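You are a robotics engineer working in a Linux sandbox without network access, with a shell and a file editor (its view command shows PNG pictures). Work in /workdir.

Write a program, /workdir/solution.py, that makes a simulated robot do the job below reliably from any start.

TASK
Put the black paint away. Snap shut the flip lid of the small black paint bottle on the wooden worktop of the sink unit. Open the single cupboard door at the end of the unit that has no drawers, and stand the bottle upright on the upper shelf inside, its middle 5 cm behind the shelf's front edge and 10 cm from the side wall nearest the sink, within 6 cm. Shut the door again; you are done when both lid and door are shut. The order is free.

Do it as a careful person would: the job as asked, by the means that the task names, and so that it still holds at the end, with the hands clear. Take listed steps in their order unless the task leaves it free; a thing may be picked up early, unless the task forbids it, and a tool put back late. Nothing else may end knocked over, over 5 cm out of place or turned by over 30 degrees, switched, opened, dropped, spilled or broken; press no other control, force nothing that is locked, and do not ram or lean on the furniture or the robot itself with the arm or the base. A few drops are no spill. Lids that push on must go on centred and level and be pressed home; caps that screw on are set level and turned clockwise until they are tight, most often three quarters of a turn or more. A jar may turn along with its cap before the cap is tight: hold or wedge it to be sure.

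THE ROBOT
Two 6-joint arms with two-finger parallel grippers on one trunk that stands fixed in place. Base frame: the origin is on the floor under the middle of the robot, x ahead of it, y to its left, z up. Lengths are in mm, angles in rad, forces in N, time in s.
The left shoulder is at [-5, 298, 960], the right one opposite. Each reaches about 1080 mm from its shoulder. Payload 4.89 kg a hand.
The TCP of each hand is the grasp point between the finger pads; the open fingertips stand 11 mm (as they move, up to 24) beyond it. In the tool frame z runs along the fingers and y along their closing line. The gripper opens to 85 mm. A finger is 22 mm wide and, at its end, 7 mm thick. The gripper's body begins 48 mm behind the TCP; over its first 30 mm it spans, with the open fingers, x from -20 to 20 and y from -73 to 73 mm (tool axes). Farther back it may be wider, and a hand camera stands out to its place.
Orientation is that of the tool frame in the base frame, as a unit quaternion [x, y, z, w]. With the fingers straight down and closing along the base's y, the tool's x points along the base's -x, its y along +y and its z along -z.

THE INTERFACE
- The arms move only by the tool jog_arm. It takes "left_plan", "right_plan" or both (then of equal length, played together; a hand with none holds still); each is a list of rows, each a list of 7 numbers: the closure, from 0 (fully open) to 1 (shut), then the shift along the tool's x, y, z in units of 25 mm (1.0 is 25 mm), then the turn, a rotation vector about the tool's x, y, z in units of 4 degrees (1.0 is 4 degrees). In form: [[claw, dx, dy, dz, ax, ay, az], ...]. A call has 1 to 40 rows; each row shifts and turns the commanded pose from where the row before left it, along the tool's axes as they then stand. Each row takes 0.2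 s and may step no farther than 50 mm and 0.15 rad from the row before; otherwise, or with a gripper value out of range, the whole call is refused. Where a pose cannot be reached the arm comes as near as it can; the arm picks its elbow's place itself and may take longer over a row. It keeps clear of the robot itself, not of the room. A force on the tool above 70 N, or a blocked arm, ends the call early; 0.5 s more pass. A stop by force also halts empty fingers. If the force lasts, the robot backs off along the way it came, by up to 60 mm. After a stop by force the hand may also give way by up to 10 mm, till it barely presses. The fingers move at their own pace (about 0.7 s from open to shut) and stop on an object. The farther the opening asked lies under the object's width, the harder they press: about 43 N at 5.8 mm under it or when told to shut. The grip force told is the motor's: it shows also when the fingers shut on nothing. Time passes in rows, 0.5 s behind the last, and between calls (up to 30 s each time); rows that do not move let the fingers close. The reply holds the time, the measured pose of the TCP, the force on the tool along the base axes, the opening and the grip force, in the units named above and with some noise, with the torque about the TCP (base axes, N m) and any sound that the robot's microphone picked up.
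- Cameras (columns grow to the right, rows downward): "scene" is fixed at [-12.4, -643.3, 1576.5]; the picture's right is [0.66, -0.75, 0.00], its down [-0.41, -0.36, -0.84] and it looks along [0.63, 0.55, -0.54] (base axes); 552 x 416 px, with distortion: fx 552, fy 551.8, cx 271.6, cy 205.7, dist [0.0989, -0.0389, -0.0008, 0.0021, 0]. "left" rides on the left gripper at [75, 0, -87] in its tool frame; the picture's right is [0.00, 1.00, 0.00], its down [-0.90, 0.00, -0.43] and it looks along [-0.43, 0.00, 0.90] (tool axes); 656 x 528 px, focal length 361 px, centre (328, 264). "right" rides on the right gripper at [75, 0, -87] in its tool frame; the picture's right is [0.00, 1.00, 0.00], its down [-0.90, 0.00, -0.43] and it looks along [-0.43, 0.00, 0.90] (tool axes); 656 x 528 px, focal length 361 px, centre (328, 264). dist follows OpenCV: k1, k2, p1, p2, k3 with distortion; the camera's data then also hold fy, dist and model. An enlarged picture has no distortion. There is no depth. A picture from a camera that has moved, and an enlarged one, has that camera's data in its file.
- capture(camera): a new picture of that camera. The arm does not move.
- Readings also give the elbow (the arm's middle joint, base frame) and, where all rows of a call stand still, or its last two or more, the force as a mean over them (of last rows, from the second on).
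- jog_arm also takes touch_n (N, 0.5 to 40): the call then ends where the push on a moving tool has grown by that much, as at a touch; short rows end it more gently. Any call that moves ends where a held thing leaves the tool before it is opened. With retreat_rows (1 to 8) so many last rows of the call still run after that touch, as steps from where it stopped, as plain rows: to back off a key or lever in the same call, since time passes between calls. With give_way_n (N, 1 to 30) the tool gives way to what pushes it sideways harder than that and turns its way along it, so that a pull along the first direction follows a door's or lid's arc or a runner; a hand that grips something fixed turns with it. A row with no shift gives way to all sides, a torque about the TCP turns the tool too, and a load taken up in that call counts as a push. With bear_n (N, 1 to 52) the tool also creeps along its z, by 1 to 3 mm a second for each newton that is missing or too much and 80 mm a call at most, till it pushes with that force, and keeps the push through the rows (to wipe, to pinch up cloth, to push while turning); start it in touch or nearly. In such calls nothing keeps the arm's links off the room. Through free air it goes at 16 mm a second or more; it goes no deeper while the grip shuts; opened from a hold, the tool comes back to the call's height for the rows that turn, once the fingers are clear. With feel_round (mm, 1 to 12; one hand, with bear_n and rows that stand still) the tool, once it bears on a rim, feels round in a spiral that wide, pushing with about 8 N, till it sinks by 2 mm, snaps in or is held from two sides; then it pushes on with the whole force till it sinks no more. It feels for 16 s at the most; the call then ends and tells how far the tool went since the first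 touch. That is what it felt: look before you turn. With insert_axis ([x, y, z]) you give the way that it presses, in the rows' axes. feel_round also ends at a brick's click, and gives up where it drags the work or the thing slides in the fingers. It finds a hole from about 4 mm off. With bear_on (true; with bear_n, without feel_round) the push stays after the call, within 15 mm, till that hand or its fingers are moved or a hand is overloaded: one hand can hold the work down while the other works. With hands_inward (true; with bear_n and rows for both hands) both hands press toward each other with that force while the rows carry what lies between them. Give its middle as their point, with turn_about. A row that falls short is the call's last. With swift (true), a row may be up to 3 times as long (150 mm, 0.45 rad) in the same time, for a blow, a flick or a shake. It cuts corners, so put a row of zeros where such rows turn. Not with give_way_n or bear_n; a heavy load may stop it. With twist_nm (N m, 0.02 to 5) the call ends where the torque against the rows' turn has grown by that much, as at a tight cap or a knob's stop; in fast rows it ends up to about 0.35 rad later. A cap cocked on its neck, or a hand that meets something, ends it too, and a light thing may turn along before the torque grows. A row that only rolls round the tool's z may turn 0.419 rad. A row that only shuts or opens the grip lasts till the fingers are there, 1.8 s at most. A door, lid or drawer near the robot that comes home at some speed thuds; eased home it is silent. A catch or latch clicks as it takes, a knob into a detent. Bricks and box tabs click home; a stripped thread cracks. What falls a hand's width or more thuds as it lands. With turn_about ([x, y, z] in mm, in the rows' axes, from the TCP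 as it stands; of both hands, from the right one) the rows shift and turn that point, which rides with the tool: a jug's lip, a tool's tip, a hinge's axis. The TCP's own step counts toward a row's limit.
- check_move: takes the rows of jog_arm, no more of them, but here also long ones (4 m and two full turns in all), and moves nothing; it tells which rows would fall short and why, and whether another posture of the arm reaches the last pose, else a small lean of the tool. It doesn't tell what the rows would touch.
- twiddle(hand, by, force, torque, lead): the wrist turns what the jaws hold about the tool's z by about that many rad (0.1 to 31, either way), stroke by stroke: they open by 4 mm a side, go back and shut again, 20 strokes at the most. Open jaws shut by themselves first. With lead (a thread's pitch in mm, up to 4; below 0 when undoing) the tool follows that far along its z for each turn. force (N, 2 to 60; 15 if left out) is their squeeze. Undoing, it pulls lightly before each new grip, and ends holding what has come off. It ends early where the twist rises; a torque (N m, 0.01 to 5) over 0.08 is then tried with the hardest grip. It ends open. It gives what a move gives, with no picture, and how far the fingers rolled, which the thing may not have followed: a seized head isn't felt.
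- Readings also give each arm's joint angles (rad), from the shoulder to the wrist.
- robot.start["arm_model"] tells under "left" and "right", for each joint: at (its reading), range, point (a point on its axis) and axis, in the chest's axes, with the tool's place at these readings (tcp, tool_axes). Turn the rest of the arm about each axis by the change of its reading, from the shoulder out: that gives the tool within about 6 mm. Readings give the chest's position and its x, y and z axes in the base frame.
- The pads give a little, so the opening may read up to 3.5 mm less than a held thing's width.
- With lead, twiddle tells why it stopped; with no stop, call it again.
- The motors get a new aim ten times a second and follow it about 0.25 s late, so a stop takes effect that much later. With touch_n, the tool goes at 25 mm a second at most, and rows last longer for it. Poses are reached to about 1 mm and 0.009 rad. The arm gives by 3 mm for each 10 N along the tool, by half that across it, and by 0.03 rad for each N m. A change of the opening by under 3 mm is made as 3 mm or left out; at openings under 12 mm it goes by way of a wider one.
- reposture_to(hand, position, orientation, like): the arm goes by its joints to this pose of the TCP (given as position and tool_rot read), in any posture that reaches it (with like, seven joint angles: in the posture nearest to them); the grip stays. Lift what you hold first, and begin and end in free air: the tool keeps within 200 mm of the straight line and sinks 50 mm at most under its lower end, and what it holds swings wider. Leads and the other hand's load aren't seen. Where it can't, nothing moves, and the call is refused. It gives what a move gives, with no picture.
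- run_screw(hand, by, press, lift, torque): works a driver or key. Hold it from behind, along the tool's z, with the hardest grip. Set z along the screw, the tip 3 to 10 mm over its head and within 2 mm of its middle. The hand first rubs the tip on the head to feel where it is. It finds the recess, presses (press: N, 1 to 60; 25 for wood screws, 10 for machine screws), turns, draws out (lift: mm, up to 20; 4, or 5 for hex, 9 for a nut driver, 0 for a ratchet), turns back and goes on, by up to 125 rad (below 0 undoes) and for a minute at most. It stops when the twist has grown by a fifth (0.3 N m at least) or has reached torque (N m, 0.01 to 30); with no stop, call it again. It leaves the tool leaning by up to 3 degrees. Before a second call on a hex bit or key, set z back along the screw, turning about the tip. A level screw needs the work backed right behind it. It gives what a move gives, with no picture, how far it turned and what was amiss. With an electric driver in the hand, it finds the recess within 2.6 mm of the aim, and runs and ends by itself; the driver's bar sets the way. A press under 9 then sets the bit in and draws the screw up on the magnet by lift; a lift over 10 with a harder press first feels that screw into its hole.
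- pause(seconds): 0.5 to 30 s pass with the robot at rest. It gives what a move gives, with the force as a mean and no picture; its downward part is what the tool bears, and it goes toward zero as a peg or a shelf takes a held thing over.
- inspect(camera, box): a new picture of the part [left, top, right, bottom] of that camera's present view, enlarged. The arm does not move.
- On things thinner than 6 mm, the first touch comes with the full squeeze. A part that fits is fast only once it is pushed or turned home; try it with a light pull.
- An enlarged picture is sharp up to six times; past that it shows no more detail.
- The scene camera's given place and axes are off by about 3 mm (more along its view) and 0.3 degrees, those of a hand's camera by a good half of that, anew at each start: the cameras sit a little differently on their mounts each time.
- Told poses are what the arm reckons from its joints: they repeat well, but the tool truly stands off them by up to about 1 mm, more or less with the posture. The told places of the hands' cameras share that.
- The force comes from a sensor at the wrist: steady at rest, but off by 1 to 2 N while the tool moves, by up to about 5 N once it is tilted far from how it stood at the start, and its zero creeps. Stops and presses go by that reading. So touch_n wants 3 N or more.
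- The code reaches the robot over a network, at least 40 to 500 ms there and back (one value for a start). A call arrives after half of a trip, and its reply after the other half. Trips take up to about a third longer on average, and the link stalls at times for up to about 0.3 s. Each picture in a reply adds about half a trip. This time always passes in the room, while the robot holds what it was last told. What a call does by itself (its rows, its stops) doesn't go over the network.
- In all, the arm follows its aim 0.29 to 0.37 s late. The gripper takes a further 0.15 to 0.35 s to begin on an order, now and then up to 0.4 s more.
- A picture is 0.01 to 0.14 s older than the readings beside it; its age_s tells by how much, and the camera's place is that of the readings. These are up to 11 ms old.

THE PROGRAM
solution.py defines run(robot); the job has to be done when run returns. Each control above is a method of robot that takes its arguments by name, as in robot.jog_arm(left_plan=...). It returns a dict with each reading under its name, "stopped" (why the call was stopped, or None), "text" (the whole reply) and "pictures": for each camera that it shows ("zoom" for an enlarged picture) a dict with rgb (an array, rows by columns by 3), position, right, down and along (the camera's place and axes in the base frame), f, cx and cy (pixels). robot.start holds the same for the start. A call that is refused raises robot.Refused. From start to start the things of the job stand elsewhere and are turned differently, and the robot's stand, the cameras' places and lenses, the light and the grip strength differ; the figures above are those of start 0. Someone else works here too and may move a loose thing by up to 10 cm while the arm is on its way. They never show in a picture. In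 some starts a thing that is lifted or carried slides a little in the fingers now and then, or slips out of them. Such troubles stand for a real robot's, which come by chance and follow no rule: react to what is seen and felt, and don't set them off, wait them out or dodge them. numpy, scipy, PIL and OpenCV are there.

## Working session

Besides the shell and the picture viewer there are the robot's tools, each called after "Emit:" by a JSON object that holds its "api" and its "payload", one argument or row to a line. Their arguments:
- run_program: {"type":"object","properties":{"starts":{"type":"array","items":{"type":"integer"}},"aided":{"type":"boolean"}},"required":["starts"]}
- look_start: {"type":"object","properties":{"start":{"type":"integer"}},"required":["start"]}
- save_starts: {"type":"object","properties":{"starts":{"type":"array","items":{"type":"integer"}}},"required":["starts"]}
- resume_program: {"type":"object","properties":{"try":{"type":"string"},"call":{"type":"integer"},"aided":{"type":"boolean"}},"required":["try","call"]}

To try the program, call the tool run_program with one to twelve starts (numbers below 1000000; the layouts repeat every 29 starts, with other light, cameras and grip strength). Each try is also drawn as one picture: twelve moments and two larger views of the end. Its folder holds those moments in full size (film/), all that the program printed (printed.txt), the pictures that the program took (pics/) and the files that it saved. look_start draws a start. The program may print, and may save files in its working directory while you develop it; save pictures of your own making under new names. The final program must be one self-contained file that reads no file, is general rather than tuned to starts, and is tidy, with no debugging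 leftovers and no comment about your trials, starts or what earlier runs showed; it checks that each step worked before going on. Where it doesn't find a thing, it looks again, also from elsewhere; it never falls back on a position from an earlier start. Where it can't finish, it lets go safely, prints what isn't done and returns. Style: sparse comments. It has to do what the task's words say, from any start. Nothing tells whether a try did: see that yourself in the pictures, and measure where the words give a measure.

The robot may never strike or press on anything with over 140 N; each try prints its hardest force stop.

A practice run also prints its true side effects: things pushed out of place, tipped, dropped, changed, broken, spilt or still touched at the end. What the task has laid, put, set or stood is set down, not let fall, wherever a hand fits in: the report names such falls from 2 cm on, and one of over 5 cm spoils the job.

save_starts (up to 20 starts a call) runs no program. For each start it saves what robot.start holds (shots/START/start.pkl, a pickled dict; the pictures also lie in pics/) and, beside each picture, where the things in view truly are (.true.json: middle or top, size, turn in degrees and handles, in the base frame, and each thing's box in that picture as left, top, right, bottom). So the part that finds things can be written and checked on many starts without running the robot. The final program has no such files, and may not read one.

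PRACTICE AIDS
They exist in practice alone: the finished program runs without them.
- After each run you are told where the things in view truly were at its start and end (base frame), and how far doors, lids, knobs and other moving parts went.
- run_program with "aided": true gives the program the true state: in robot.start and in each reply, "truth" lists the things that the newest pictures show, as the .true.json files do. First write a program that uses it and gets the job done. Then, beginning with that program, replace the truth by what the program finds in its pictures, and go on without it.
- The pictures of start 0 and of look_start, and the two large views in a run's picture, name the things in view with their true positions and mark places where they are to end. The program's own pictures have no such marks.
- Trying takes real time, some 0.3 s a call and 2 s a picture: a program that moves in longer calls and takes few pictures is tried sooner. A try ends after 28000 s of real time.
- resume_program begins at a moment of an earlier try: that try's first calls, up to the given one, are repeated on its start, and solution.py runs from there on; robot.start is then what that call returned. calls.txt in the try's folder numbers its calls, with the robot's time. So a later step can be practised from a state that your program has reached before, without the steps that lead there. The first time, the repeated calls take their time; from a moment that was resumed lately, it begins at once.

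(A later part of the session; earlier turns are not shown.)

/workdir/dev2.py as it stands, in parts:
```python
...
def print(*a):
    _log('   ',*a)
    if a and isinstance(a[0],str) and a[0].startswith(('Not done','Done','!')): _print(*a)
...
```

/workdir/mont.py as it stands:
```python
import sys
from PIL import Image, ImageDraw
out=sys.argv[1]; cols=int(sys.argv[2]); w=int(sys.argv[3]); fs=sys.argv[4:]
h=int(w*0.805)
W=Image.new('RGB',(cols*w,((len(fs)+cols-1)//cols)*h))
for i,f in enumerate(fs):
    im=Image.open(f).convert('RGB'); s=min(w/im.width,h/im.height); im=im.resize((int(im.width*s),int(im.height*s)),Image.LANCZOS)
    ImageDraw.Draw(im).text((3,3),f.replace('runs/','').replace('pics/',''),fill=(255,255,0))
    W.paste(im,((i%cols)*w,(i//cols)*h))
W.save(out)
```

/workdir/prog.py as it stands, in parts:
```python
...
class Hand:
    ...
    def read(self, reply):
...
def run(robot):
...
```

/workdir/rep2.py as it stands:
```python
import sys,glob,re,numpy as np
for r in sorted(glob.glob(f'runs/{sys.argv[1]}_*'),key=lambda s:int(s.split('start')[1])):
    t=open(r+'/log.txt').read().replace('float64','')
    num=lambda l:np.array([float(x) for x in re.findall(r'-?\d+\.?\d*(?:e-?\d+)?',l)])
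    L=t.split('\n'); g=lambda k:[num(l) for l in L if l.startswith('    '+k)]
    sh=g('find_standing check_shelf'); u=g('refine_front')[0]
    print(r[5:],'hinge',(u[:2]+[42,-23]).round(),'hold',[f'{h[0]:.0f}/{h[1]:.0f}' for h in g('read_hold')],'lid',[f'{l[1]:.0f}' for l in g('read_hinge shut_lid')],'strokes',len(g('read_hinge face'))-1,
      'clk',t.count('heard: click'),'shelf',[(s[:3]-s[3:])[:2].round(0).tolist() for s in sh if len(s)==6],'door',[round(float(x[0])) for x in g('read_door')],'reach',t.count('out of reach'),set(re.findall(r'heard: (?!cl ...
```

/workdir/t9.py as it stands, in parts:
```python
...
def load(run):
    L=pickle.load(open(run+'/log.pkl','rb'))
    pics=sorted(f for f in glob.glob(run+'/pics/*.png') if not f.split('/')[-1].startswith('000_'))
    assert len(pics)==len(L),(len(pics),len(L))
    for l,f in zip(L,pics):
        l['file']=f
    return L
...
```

Emit:
{"api": "run_program", "payload": {
  "starts": [552723,599008,380900,392095,156024,924728,500111,72884,3749,279569,896632,712106]
}}

```text
start 552723: the program ran to its end; ended at 202 s after 104 calls; force stops 0; side effects: none; picture: runs/031_start552723/film.png
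truly, at the start (base frame, mm): black paint flip lid middle [726.0, -184.0, 1016.0], turned to 110.0 degrees (shut 0.0, open 165.0); wash-up unit cupboard door middle [727.0, 58.0, 510.0], turned to 0.0 degrees (shut 0.0, open 94.0); black paint bottle middle [748.0, -184.0, 956.0], turned 91.0 degrees; black paint bottle's cap middle [748.0, -184.0, 999.0], turned 91.0 degrees
truly, at the end (base frame, mm): wash-up unit cupboard door middle [727.0, 57.0, 510.0], turned to 0.0 degrees (shut 0.0, open 94.0)
truly, parts that move: black paint flip lid turns from 0 (shut) to 165 (open) degrees: 110 at the start, -0 to 110 on the way, -0 at the end; wash-up unit cupboard door turns from 0 (shut) to 94 (open) degrees: 0 at the start, 0 to 75.1 on the way, 0 at the end; left wash-up unit sink cupboard door turns from 0 (shut) to 94 (open) degrees: 0 at the start, 0 to 0 on the way, 0 at the end
Done: lid shut, bottle on the shelf, door shut.

start 599008: the program ran to its end; ended at 177 s after 91 calls; force stops 0; side effects: none; picture: runs/031_start599008/film.png
truly, at the start (base frame, mm): black paint flip lid middle [766.0, -134.0, 1016.0], turned to 110.0 degrees (shut 0.0, open 165.0); wash-up unit cupboard door middle [777.0, 108.0, 510.0], turned to 0.0 degrees (shut 0.0, open 94.0); black paint bottle middle [785.0, -124.0, 956.0], turned 117.0 degrees; black paint bottle's cap middle [785.0, -124.0, 999.0], turned 117.0 degrees
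truly, at the end (base frame, mm): wash-up unit cupboard door middle [777.0, 108.0, 510.0], turned to -0.0 degrees (shut 0.0, open 94.0)
truly, parts that move: black paint flip lid turns from 0 (shut) to 165 (open) degrees: 110 at the start, -0 to 110 on the way, -0 at the end; wash-up unit cupboard door turns from 0 (shut) to 94 (open) degrees: 0 at the start, 0 to 79.7 on the way, -0 at the end; left wash-up unit sink cupboard door turns from 0 (shut) to 94 (open) degrees: 0 at the start, 0 to 0 on the way, 0 at the end
Done: lid shut, bottle on the shelf, door shut.

start 380900: the program ran to its end; ended at 166 s after 88 calls; force stops 0; side effects: none; picture: runs/031_start380900/film.png
truly, at the start (base frame, mm): black paint flip lid middle [715.0, -129.0, 1016.0], turned to 110.0 degrees (shut 0.0, open 165.0); wash-up unit cupboard door middle [727.0, 108.0, 510.0], turned to 0.0 degrees (shut 0.0, open 94.0); black paint bottle middle [737.0, -128.0, 956.0], turned 91.0 degrees; black paint bottle's cap middle [737.0, -128.0, 999.0], turned 91.0 degrees
truly, at the end (base frame, mm): wash-up unit cupboard door middle [727.0, 108.0, 510.0], turned to -0.0 degrees (shut 0.0, open 94.0)
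truly, parts that move: black paint flip lid turns from 0 (shut) to 165 (open) degrees: 110 at the start, -0 to 110 on the way, -0 at the end; wash-up unit cupboard door turns from 0 (shut) to 94 (open) degrees: 0 at the start, 0 to 76.2 on the way, -0 at the end; left wash-up unit sink cupboard door turns from 0 (shut) to 94 (open) degrees: 0 at the start, 0 to 0 on the way, 0 at the end
Done: lid shut, bottle on the shelf, door shut.

start 392095: the program ran to its end; ended at 191 s after 109 calls; force stops 0; side effects: none; picture: runs/031_start392095/film.png
truly, at the start (base frame, mm): black paint flip lid middle [818.0, -74.0, 1016.0], turned to 110.0 degrees (shut 0.0, open 165.0); wash-up unit cupboard door middle [777.0, 158.0, 510.0], turned to 0.0 degrees (shut 0.0, open 94.0); black paint bottle middle [799.0, -64.0, 956.0], turned -117.0 degrees; black paint bottle's cap middle [799.0, -64.0, 999.0], turned -117.0 degrees
truly, at the end (base frame, mm): wash-up unit cupboard door middle [777.0, 157.0, 510.0], turned to 0.0 degrees (shut 0.0, open 94.0)
truly, parts that move: black paint flip lid turns from 0 (shut) to 165 (open) degrees: 110 at the start, -0 to 110 on the way, -0 at the end; wash-up unit cupboard door turns from 0 (shut) to 94 (open) degrees: 0 at the start, 0 to 79.7 on the way, 0 at the end; left wash-up unit sink cupboard door turns from 0 (shut) to 94 (open) degrees: 0 at the start, 0 to 0 on the way, 0 at the end
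Done: lid shut, bottle on the shelf, door shut.

start 156024: the program ran to its end; ended at 180 s after 99 calls; force stops 0; side effects: none; picture: runs/031_start156024/film.png
truly, at the start (base frame, mm): black paint flip lid middle [767.0, -105.0, 1016.0], turned to 110.0 degrees (shut 0.0, open 165.0); wash-up unit cupboard door middle [777.0, 158.0, 510.0], turned to 0.0 degrees (shut 0.0, open 94.0); black paint bottle middle [753.0, -89.0, 956.0], turned -138.0 degrees; black paint bottle's cap middle [753.0, -89.0, 999.0], turned -138.0 degrees
truly, at the end (base frame, mm): wash-up unit cupboard door middle [777.0, 158.0, 510.0], turned to -0.0 degrees (shut 0.0, open 94.0)
truly, parts that move: black paint flip lid turns from 0 (shut) to 165 (open) degrees: 110 at the start, -0 to 110 on the way, -0 at the end; wash-up unit cupboard door turns from 0 (shut) to 94 (open) degrees: 0 at the start, 0 to 80.4 on the way, -0 at the end; left wash-up unit sink cupboard door turns from 0 (shut) to 94 (open) degrees: 0 at the start, 0 to 0 on the way, 0 at the end
Done: lid shut, bottle on the shelf, door shut.

start 924728: the program ran to its end; ended at 155 s after 85 calls; force stops 0; side effects: black bottle was dropped, not set down; black paint bottle was let fall 91 cm into its place; picture: runs/031_start924728/film.png
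truly, at the start (base frame, mm): black paint flip lid middle [719.0, -72.0, 1016.0], turned to 110.0 degrees (shut 0.0, open 165.0); wash-up unit cupboard door middle [727.0, 158.0, 510.0], turned to 0.0 degrees (shut 0.0, open 94.0); black paint bottle middle [737.0, -61.0, 956.0], turned 121.0 degrees; black paint bottle's cap middle [737.0, -61.0, 999.0], turned 121.0 degrees
truly, at the end (base frame, mm): black paint flip lid middle [603.0, -58.0, 98.0], turned to -0.0 degrees (shut 0.0, open 165.0); wash-up unit cupboard door middle [727.0, 158.0, 510.0], turned to 0.0 degrees (shut 0.0, open 94.0); black paint bottle middle [603.0, -58.0, 46.0], turned 11.0 degrees
truly, parts that move: black paint flip lid turns from 0 (shut) to 165 (open) degrees: 110 at the start, -0 to 110 on the way, -0 at the end; wash-up unit cupboard door turns from 0 (shut) to 94 (open) degrees: 0 at the start, 0 to 75.4 on the way, 0 at the end; left wash-up unit sink cupboard door turns from 0 (shut) to 94 (open) degrees: 0 at the start, 0 to 0 on the way, 0 at the end
! lost: the bottle slipped out of the fingers [-123.7 -460.   992.6]
Not done: shelving the bottle (the bottle is not in sight).

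start 500111: the program ran to its end; ended at 170 s after 92 calls; force stops 0; side effects: none; picture: runs/031_start500111/film.png
truly, at the start (base frame, mm): black paint flip lid middle [795.0, -106.0, 1016.0], turned to 110.0 degrees (shut 0.0, open 165.0); wash-up unit cupboard door middle [777.0, 158.0, 510.0], turned to 0.0 degrees (shut 0.0, open 94.0); black paint bottle middle [789.0, -86.0, 956.0], turned -164.0 degrees
truly, at the end (base frame, mm): wash-up unit cupboard door middle [777.0, 158.0, 510.0], turned to -0.0 degrees (shut 0.0, open 94.0)
truly, parts that move: black paint flip lid turns from 0 (shut) to 165 (open) degrees: 110 at the start, -0 to 110 on the way, -0 at the end; wash-up unit cupboard door turns from 0 (shut) to 94 (open) degrees: 0 at the start, 0 to 80.1 on the way, -0 at the end; left wash-up unit sink cupboard door turns from 0 (shut) to 94 (open) degrees: 0 at the start, 0 to 0 on the way, 0 at the end
Done: lid shut, bottle on the shelf, door shut.

start 72884: the program ran to its end; ended at 211 s after 106 calls; force stops 0; side effects: none; picture: runs/031_start72884/film.png
truly, at the start (base frame, mm): black paint flip lid middle [773.0, -150.0, 1016.0], turned to 110.0 degrees (shut 0.0, open 165.0); wash-up unit cupboard door middle [777.0, 158.0, 510.0], turned to 0.0 degrees (shut 0.0, open 94.0); black paint bottle middle [754.0, -161.0, 956.0], turned -61.0 degrees; black paint bottle's cap middle [754.0, -161.0, 999.0], turned -61.0 degrees
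truly, at the end (base frame, mm): wash-up unit cupboard door middle [777.0, 158.0, 510.0], turned to 0.0 degrees (shut 0.0, open 94.0)
truly, parts that move: black paint flip lid turns from 0 (shut) to 165 (open) degrees: 110 at the start, -0 to 110 on the way, -0 at the end; wash-up unit cupboard door turns from 0 (shut) to 94 (open) degrees: 0 at the start, 0 to 79.8 on the way, 0 at the end; left wash-up unit sink cupboard door turns from 0 (shut) to 94 (open) degrees: 0 at the start, 0 to 0 on the way, 0 at the end
Done: lid shut, bottle on the shelf, door shut.

start 3749: the program ran to its end; ended at 195 s after 113 calls; force stops 0; side effects: none; picture: runs/031_start3749/film.png
truly, at the start (base frame, mm): black paint flip lid middle [754.0, -171.0, 1016.0], turned to 110.0 degrees (shut 0.0, open 165.0); wash-up unit cupboard door middle [727.0, 58.0, 510.0], turned to 0.0 degrees (shut 0.0, open 94.0); black paint bottle middle [741.0, -154.0, 956.0], turned -145.0 degrees; black paint bottle's cap middle [741.0, -154.0, 999.0], turned -145.0 degrees
truly, at the end (base frame, mm): wash-up unit cupboard door middle [727.0, 58.0, 510.0], turned to 0.0 degrees (shut 0.0, open 94.0)
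truly, parts that move: black paint flip lid turns from 0 (shut) to 165 (open) degrees: 110 at the start, -0 to 110 on the way, -0 at the end; wash-up unit cupboard door turns from 0 (shut) to 94 (open) degrees: 0 at the start, 0 to 76.8 on the way, 0 at the end; left wash-up unit sink cupboard door turns from 0 (shut) to 94 (open) degrees: 0 at the start, 0 to 0 on the way, 0 at the end
Done: lid shut, bottle on the shelf, door shut.

start 279569: the program ran to its end; ended at 186 s after 101 calls; force stops 0; side effects: none; picture: runs/031_start279569/film.png
truly, at the start (base frame, mm): black paint flip lid middle [782.0, -131.0, 1016.0], turned to 110.0 degrees (shut 0.0, open 165.0); wash-up unit cupboard door middle [777.0, 158.0, 510.0], turned to 0.0 degrees (shut 0.0, open 94.0); black paint bottle middle [800.0, -143.0, 956.0], turned 55.0 degrees; black paint bottle's cap middle [800.0, -143.0, 999.0], turned 55.0 degrees
truly, at the end (base frame, mm): wash-up unit cupboard door middle [777.0, 158.0, 510.0], turned to 0.0 degrees (shut 0.0, open 94.0)
truly, parts that move: black paint flip lid turns from 0 (shut) to 165 (open) degrees: 110 at the start, -0 to 110 on the way, -0 at the end; wash-up unit cupboard door turns from 0 (shut) to 94 (open) degrees: 0 at the start, 0 to 80.1 on the way, 0 at the end; left wash-up unit sink cupboard door turns from 0 (shut) to 94 (open) degrees: 0 at the start, 0 to 0 on the way, 0 at the end
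Done: lid shut, bottle on the shelf, door shut.

start 896632: the program ran to its end; ended at 185 s after 92 calls; force stops 0; side effects: none; picture: runs/031_start896632/film.png
truly, at the start (base frame, mm): black paint flip lid middle [757.0, -231.0, 1016.0], turned to 110.0 degrees (shut 0.0, open 165.0); wash-up unit cupboard door middle [777.0, 108.0, 510.0], turned to 0.0 degrees (shut 0.0, open 94.0); black paint bottle middle [760.0, -210.0, 956.0], turned 172.0 degrees; black paint bottle's cap middle [760.0, -210.0, 999.0], turned 172.0 degrees
truly, at the end (base frame, mm): wash-up unit cupboard door middle [777.0, 108.0, 510.0], turned to -0.0 degrees (shut 0.0, open 94.0)
truly, parts that move: black paint flip lid turns from 0 (shut) to 165 (open) degrees: 110 at the start, -0 to 110 on the way, -0 at the end; wash-up unit cupboard door turns from 0 (shut) to 94 (open) degrees: 0 at the start, 0 to 79.6 on the way, -0 at the end; left wash-up unit sink cupboard door turns from 0 (shut) to 94 (open) degrees: 0 at the start, 0 to 0 on the way, 0 at the end
Done: lid shut, bottle on the shelf, door shut.

start 712106: the program ran to its end; ended at 182 s after 90 calls; force stops 0; side effects: none; picture: runs/031_start712106/film.png
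truly, at the start (base frame, mm): black paint flip lid middle [866.0, -175.0, 1016.0], turned to 110.0 degrees (shut 0.0, open 165.0); wash-up unit cupboard door middle [877.0, 108.0, 510.0], turned to 0.0 degrees (shut 0.0, open 94.0); black paint bottle middle [886.0, -182.0, 956.0], turned 71.0 degrees; black paint bottle's cap middle [886.0, -182.0, 999.0], turned 71.0 degrees
truly, at the end (base frame, mm): wash-up unit cupboard door middle [877.0, 108.0, 510.0], turned to -0.0 degrees (shut 0.0, open 94.0)
truly, parts that move: black paint flip lid turns from 0 (shut) to 165 (open) degrees: 110 at the start, -0 to 110 on the way, -0 at the end; wash-up unit cupboard door turns from 0 (shut) to 94 (open) degrees: 0 at the start, 0 to 80 on the way, -0 at the end; left wash-up unit sink cupboard door turns from 0 (shut) to 94 (open) degrees: 0 at the start, 0 to 0 on the way, 0 at the end
Done: lid shut, bottle on the shelf, door shut.
```

```bash
cd /workdir && python rep2.py 031; for r in 031_start924728 024_start300997 026_start319301; do echo == $r; grep -B12 -A3 "lost" runs/$r/log.txt | cut -c1-260 | head -24; done
```

```text
031_start3749 hinge [721. 309.] hold ['50/0', '50/0', '44/-0', '44/-0', '42/-0'] lid ['0'] strokes 4 clk 2 shelf [[-2.0, -0.0]] door [37, 36, 0] reach 0  
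031_start72884 hinge [767. 407.] hold ['44/0', '46/-1', '50/-3'] lid ['2'] strokes 5 clk 2 shelf [[-5.0, 0.0]] door [36, 36, 0] reach 0  
031_start156024 hinge [771. 410.] hold ['43/-0', '43/0', '42/-0'] lid ['0'] strokes 4 clk 2 shelf [[-1.0, 1.0]] door [37, 36, 0] reach 0  
031_start279569 hinge [767. 409.] hold ['54/-1', '54/-1', '42/-0', '41/-0', '42/-0'] lid ['2'] strokes 1 clk 2 shelf [[-2.0, -0.0]] door [36, 36, 0] reach 0  
031_start380900 hinge [720. 357.] hold ['42/0', '42/-0', '42/-1'] lid ['2'] strokes 2 clk 2 shelf [[-2.0, -0.0]] door [36, 36, 0] reach 0  
031_start392095 hinge [771. 408.] hold ['50/-0', '48/0', '40/-1', '40/-0', '40/-1'] lid ['0'] strokes 3 clk 2 shelf [[2.0, 4.0]] door [36, 36, 0] reach 0  
031_start500111 hinge [769. 409.] hold ['43/0', '42/0', '43/-1'] lid ['0'] strokes 3 clk 2 shelf [[-0.0, 1.0]] door [36, 36, 0] reach 0  
031_start552723 hinge [719. 304.] hold ['52/1', '52/1', '42/0', '42/0', '42/-0'] lid ['0'] strokes 2 clk 2 shelf [[-1.0, -3.0]] door [36, 36, 0] reach 0  
031_start599008 hinge [767. 358.] hold ['42/0', '42/0', '42/0'] lid ['0'] strokes 2 clk 2 shelf [[-2.0, 2.0]] door [36, 36, 0] reach 0  
031_start712106 hinge [869. 360.] hold ['41/-1', '44/-1', '45/-2'] lid ['2'] strokes 2 clk 2 shelf [[-1.0, -1.0]] door [36, 36, 0] reach 0  
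031_start896632 hinge [770. 356.] hold ['42/-0', '44/-1', '44/-1'] lid ['0'] strokes 3 clk 2 shelf [[-2.0, -1.0]] door [36, 36, 0] reach 0  
031_start924728 hinge [719. 406.] hold ['42/-0'] lid ['0'] strokes 2 clk 2 shelf [] door [36, 36, 0] reach 0 {'heard: thud stopped in row '} ['! lost: the bottle slipped out of the fingers [-123.7 -460.   992.6]', 'Not done: shelving the bottle (the bottle is not in sight).']
== 031_start924728
#49 close_in pick_up r 93.4 [623.3, -79.1, 1004.3] F [-0.5, 0.9, -1.4] w 85.1 0.1 
#50 pic10 right close_in pick_up 
    find_standing close_in [736.9 -55.1 910. ] [736.6 -58.7 910. ]
#51 close_in pick_up r 95.0 [672.9, -66.4, 960.9] F [-0.3, 1.8, -1.2] w 85.1 0.0 
#52 pic11 right close_in pick_up 
    find_standing close_in [736.3 -55.1 910. ] [736.9 -55.1 910. ]
#53 close_in pick_up r 96.6 [735.7, -54.8, 951.2] F [-0.8, 1.1, -1.6] w 85.1 0.0 
#54 grip clasp r 99.9 [736.2, -54.2, 951.8] F [-0.7, 1.0, -1.3] w 32.3 31.4 
#55 carry pick_up r 101.3 [736.9, -54.6, 992.3] F [-0.2, 1.6, -2.8] w 32.3 30.0 
#56 pic12 right review_hold _r 
    read_hold pickup [42.  -0.1]
#57 carry shelve r 105.0 [596.3, -54.0, 992.6] F [0.0, 1.3, -1.5] w 0.0 23.2 heard: thud stopped in row 5 (right hand): the held thing left the tool; the commanded pose is now the measured one  cpu1.3
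    ! lost: the bottle slipped out of the fingers [-123.7 -460.   992.6]
#58 overlook find_bottle r 106.8 [459.4, -14.7, 1129.7] F [-0.3, 0.7, -1.3] w 85.1 0.0 
#59 pic13 right overlook find_bottle 
    find_standing find_bottle None [869.9 -13.3 910. ]
== 024_start300997
#52 swing open_door l 119.7 [475.1, 345.9, 858.6] F [-2.8, 0.0, -0.2] w 17.9 17.8 
#53 close_in pick_up r 123.0 [675.3, -109.0, 1002.7] F [-2.2, -0.9, -1.1] w 85.1 0.0 
#54 close_in pick_up r 125.2 [675.0, -106.9, 1004.0] F [-1.6, -0.8, -0.6] w 85.1 0.0 
#55 pic11 right close_in pick_up 
    find_standing close_in [786.5 -87.6 910. ] [787.4 -87.7 910. ]
#56 close_in pick_up r 127.7 [723.5, -98.8, 961.1] F [-2.1, -0.5, -0.3] w 85.1 0.0 
#57 pic12 right close_in pick_up 
    find_standing close_in [785.5 -87.7 910. ] [786.5 -87.6 910. ]
#58 close_in pick_up r 130.2 [784.8, -88.1, 952.0] F [-2.2, 0.3, -1.2] w 85.1 0.1 
#59 grip clasp r 132.4 [784.8, -87.5, 951.4] F [-2.3, -0.6, -0.5] w 32.3 25.5 
#60 carry pick_up r 134.1 [786.3, -87.5, 991.9] F [-1.5, -0.9, -1.5] w 32.3 26.0 
#61 carry shelve r 136.1 [643.3, -86.7, 991.4] F [-1.3, 0.2, -0.6] w 0.0 21.1 heard: thud stopped in row 5 (right hand): the held thing left the tool; the commanded pose is now the measured one 
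    ! lost: the bottle slipped out of the fingers [-125.9 -494.   991.4]
#62 overlook find_bottle r 138.1 [509.8, -12.9, 1130.5] F [-0.7, -0.8, -0.2] w 85.1 0.0 
#63 pic13 right overlook find_bottle 
    find_standing find_bottle None [919.3 -13.1 910. ]
== 026_start319301
#49 close_in pick_up r 99.1 [774.0, -200.8, 1004.4] F [-1.9, -2.3, 1.3] w 85.1 0.0 
#50 pic10 right close_in pick_up 
    find_standing close_in [ 886.7 -181.5  910. ] [ 886.2 -180.8  910. ]
#51 close_in pick_up r 101.1 [822.2, -192.3, 960.5] F [-1.4, -2.3, 0.8] w 85.1 0.0 
#52 pic11 right close_in pick_up 
    find_standing close_in [ 886.1 -181.5  910. ] [ 886.7 -181.5  910. ]
#53 close_in pick_up r 103.2 [885.8, -181.4, 951.3] F [-2.3, -1.9, 1.2] w 85.1 0.0 
#54 grip clasp r 106.8 [885.9, -180.2, 951.3] F [-2.5, -2.3, 1.4] w 32.0 23.9 
#55 carry pick_up r 108.3 [886.4, -180.5, 992.5] F [-1.3, -2.9, -0.6] w 32.0 24.1 
#56 pic12 right review_hold _r 
    read_hold pickup [40.5 -0.6]
#57 carry shelve r 111.5 [745.3, -180.3, 991.3] F [-0.4, -2.8, 0.8] w 0.0 19.6 heard: thud, thud, thud, thud stopped in row 5 (right hand): the held thing left the tool; the commanded pose is now the measured one  cpu1.0
    ! lost: the bottle slipped out of the fingers [-124.3 -536.1  991.3]
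#58 overlook find_bottle r 113.6 [609.6, -64.1, 1130.2] F [-1.2, -2.3, 1.2] w 85.1 0.0 
#59 pic13 right overlook find_bottle 
    find_standing find_bottle None [1019.5  -63.9  910. ]
```

View /workdir/runs/031_start924728/film.png

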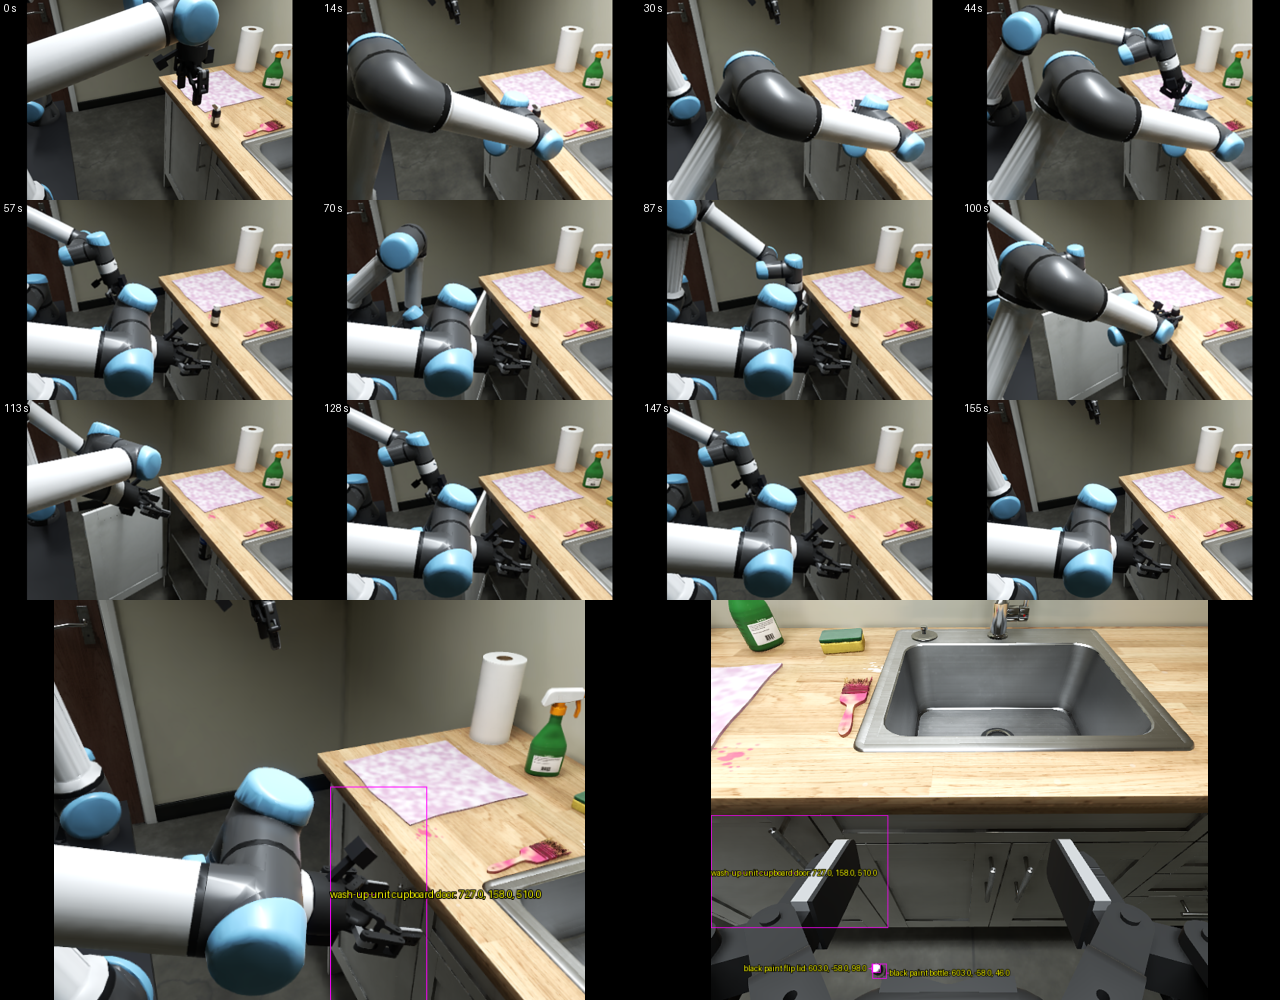

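```bash
cd /workdir && cat > tab.py <<'E'
import glob,re,numpy as np,os
rows=[]
for r in sorted(glob.glob('runs/0[123]*_start*')):
    f=r+'/log.txt'
    if not os.path.exists(f): continue
    t=open(f).read().replace('float64','')
    if '! stage' in t: continue
    L=t.split('\n')
    u=[l for l in L if l.startswith('    refine_front')]
    if not u: continue
    hx=float(re.findall(r'-?\d+\.?\d*',u[0])[0])+42
    idx=[i for i,l in enumerate(L) if re.match(r'#\d+ carry shelve',l)]
    if not idx: continue
    j=[i for i in range(idx[0]) if re.match(r'#\d+ carry pick_up',L[i])]
    if not j: continue
    l=L[j[-1]]
    x=float(re.search(r'\[([-\d.]+)',l).group(1))-hx
    w,g=map(float,re.search(r' w ([\d.]+) ([\d.]+)',l).groups())
    holds=[re.findall(r'-?\d+\.?\d*',l) for l in L[j[-1]:] if l.startswith('    read_hold')]
    ws=[float(re.search(r' w ([\d.]+)',L[i]).group(1)) for i in idx]
    rows.append((round(x),g,r[5:],len(j),ws[:3],[f'{float(h[0]):.0f}/{float(h[1]):.0f}' for h in holds][:4],'LOST' if 'slipped' in t else ''))
seen=set()
for r in sorted(rows):
    k=r[2].split('_')[1]
    print(*r)
E
python tab.py | awk '$3>="019"'
```

```text
-22 26.4 019_start290004 1 [31.9, 31.9, 31.9] ['42/-1', '42/0'] 
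-22 32.4 019_start2917 1 [32.6, 32.6, 32.6] ['42/-1', '44/2'] 
-22 39.3 025_start348946 1 [32.4, 32.4] ['43/-0', '43/-1', '43/-0'] 
-21 36.6 019_start2916 1 [32.4, 32.4, 32.4] ['46/4', '44/-1'] 
-20 36.9 024_start218058 1 [32.8, 32.8] ['45/1', '44/0'] 
-19 26.1 026_start12999 1 [31.7, 31.7, 31.7] ['45/0', '45/0', '48/-2'] 
-18 41.7 025_start778608 1 [32.4, 32.4] ['43/-0', '42/-0', '42/-0'] 
-17 21.6 031_start72884 1 [31.5, 31.5, 31.5] ['44/0', '46/-1', '50/-3'] 
-17 41.8 025_start534081 1 [31.7, 31.7] ['42/-1', '43/-0', '42/-1'] 
-16 44.0 026_start318111 1 [31.2, 31.2, 31.2] ['44/-0', '44/-0', '44/-1'] 
-15 22.8 025_start471521 1 [31.5, 31.5, 31.5] ['40/-0', '41/0', '41/-0'] 
-14 22.9 026_start243691 1 [32.0, 32.0, 32.0] ['42/1', '42/-0', '41/-1'] 
-14 25.0 019_start2918 1 [32.8, 32.8, 32.8] ['42/0', '40/2'] 
-14 29.6 024_start476213 1 [32.0, 32.0] ['41/0', '40/-0'] 
-12 36.0 031_start156024 1 [32.0, 32.0, 32.0] ['43/-0', '43/0', '42/-0'] 
-8 39.1 019_start2919 1 [31.6, 31.6, 31.6] ['43/-1', '43/-1'] 
-6 37.5 031_start896632 1 [31.1, 31.1, 31.1] ['42/-0', '44/-1', '44/-1'] 
-2 20.6 025_start139607 1 [32.3, 32.3, 32.3] ['42/-0', '42/-0', '42/-0'] 
-2 23.6 024_start488360 1 [31.8, 31.8, 31.8] ['43/1', '43/1'] 
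-2 26.0 026_start684285 1 [31.7, 31.3] ['41/0', '46/-0', '48/-2'] 
-1 8.2 024_start684285 1 [25.2, 24.8] ['86/1', '87/1'] 
0 37.6 026_start848311 1 [31.2, 31.2, 31.2] ['45/-3', '45/-2', '45/-1'] 
0 42.8 025_start743057 1 [31.3, 31.3] ['42/-0', '42/0', '41/-1'] 
1 23.7 026_start6270 2 [32.5, 32.5] ['42/0', '42/-0', '42/-0'] 
1 39.1 019_start870003 1 [31.2, 31.2, 31.2] ['47/2', '46/-1'] 
2 19.6 019_start2915 2 [32.5, 32.5, 32.5] ['43/2', '42/-1'] 
2 21.7 024_start709493 2 [31.5, 31.5, 31.5] ['41/-0', '40/0'] 
2 28.7 025_start196690 2 [31.2, 31.2] ['42/-0', '42/-0', '46/-1'] 
3 25.2 025_start414802 2 [32.5, 32.5] ['43/0', '42/-0', '42/0'] 
3 26.0 019_start2912 2 [31.7, 31.7, 31.7] ['40/-1', '40/-1'] 
3 28.7 024_start887838 1 [31.6, 31.6, 31.6] ['44/-0', '44/-1'] 
3 30.2 031_start3749 2 [31.5, 31.5] ['44/-0', '44/-0', '42/-0'] 
3 32.5 026_start412418 2 [32.5, 32.5, 32.5] ['43/0', '42/0', '42/0'] 
4 22.7 026_start266628 2 [32.8, 32.8, 32.8] ['46/-1', '45/-1', '45/-1'] 
4 26.9 031_start552723 2 [31.6, 31.6, 31.6] ['42/0', '42/0', '42/-0'] 
4 29.5 024_start894369 2 [32.8, 32.8] ['41/0', '42/0'] 
4 35.6 019_start2914 2 [31.3, 31.3, 31.3] ['42/-1', '42/0'] 
5 29.1 024_start58002 2 [32.4, 32.4] ['44/-0', '44/-0'] 
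5 32.1 026_start400962 2 [31.3, 31.3] ['46/-2', '46/-2', '46/-1'] 
6 29.5 031_start279569 2 [32.4, 32.4, 32.4] ['42/-0', '41/-0', '42/-0'] 
7 31.8 024_start290008 2 [32.1, 32.1] ['40/-0', '40/0'] 
7 32.0 019_start290008 2 [32.4, 32.4, 32.4] ['40/-3', '40/-2'] 
7 36.3 025_start306211 1 [32.4, 31.6, 31.6] ['40/-0', '40/-1', '40/-0'] 
7 43.6 031_start392095 2 [31.7, 31.7] ['40/-1', '40/-0', '40/-1'] 
13 31.5 025_start476773 1 [31.5, 31.5] ['42/0', '42/-0', '42/0'] 
14 36.9 026_start254219 1 [32.4, 32.4] ['42/-1', '42/-1', '43/0'] 
16 25.1 019_start580011 1 [31.3, 31.3, 31.3] ['49/-13', '72/22'] 
16 26.0 024_start300997 1 [0.0] [] LOST
16 27.7 019_start2913 1 [31.5, 31.5, 31.5] ['44/6', '42/0'] 
16 38.0 031_start599008 1 [32.0, 32.0, 32.0] ['42/0', '42/0', '42/0'] 
17 23.6 024_start101447 1 [32.4, 32.4] ['42/-0', '42/-0'] 
17 24.0 026_start300997 1 [31.5, 31.5, 31.5] ['43/-0', '46/-2', '48/-2'] 
17 24.1 026_start319301 1 [0.0] ['40/-1'] LOST
17 42.7 025_start726548 1 [31.2, 31.2, 31.2] ['44/-0', '44/0', '44/-0'] 
18 30.0 031_start924728 1 [0.0] ['42/-0'] LOST
18 41.5 024_start580011 1 [31.6, 31.6, 31.6] ['41/-0', '41/-1'] 
19 33.5 025_start27825 1 [31.2, 31.2, 31.2] ['44/-0', '43/0', '43/-1'] 
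19 34.2 031_start712106 1 [31.2, 31.2, 31.2] ['41/-1', '44/-1', '45/-2'] 
19 36.1 031_start380900 1 [31.2, 31.2, 31.2] ['42/0', '42/-0', '42/-1'] 
20 43.7 031_start500111 1 [31.4, 31.4, 31.4] ['43/0', '42/0', '43/-1'] 
```

```bash
cd /workdir && python - <<'E'
import glob,os,pickle,subprocess
fs=[]
for r in ['031_start924728','026_start319301','031_start380900','026_start300997']:
    log=pickle.load(open(f'runs/{r}/log.pkl','rb'))
    pics=sorted(p for p in glob.glob(f'runs/{r}/pics/*.png') if not os.path.basename(p).startswith('000'))
    i=[k for k,e in enumerate(log) if 'review_hold' in e['fn']][0]
    fs.append(pics[i]); print(r,len(log),len(pics),pics[i])
subprocess.run(['python','mont.py','/tmp/m.png','2','650']+fs)
E
```

```text
031_start924728 17 17 runs/031_start924728/pics/071_right.png
026_start319301 17 17 runs/026_start319301/pics/072_right.png
031_start380900 17 17 runs/031_start380900/pics/070_right.png
026_start300997 18 18 runs/026_start300997/pics/083_right.png
```

View /tmp/m.png

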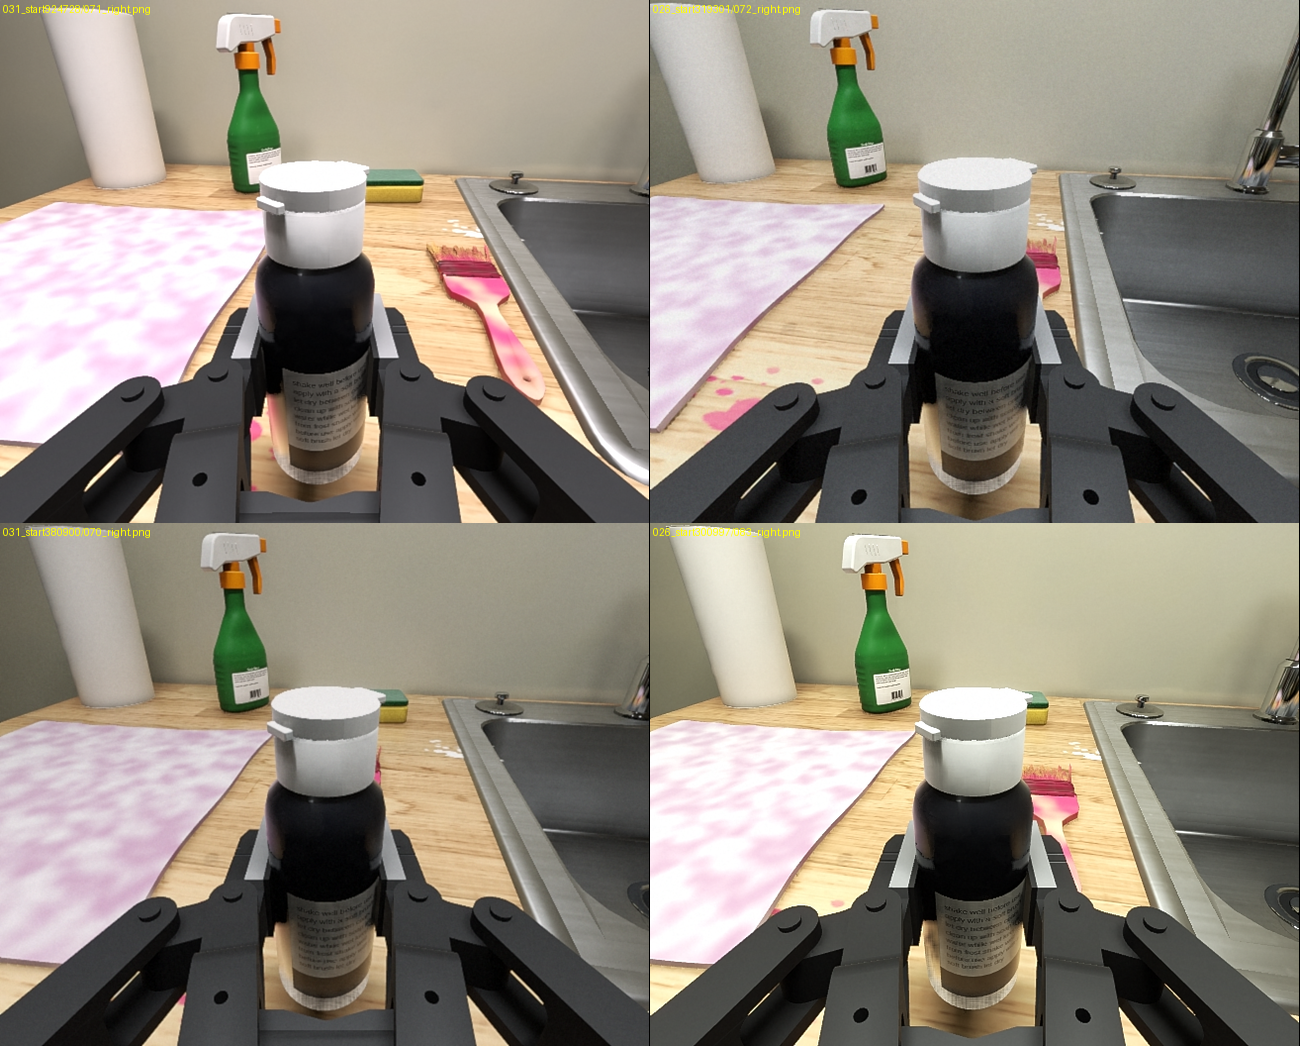

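```bash
cd /workdir && cp prog.py solution.py && python -c "import ast;ast.parse(open('solution.py').read())" && grep -n "open(\|pickle\|truth" solution.py; ls runs | grep -E "start(609911|44499|521173|2[0-8])$"
```

```text
(no output)
```

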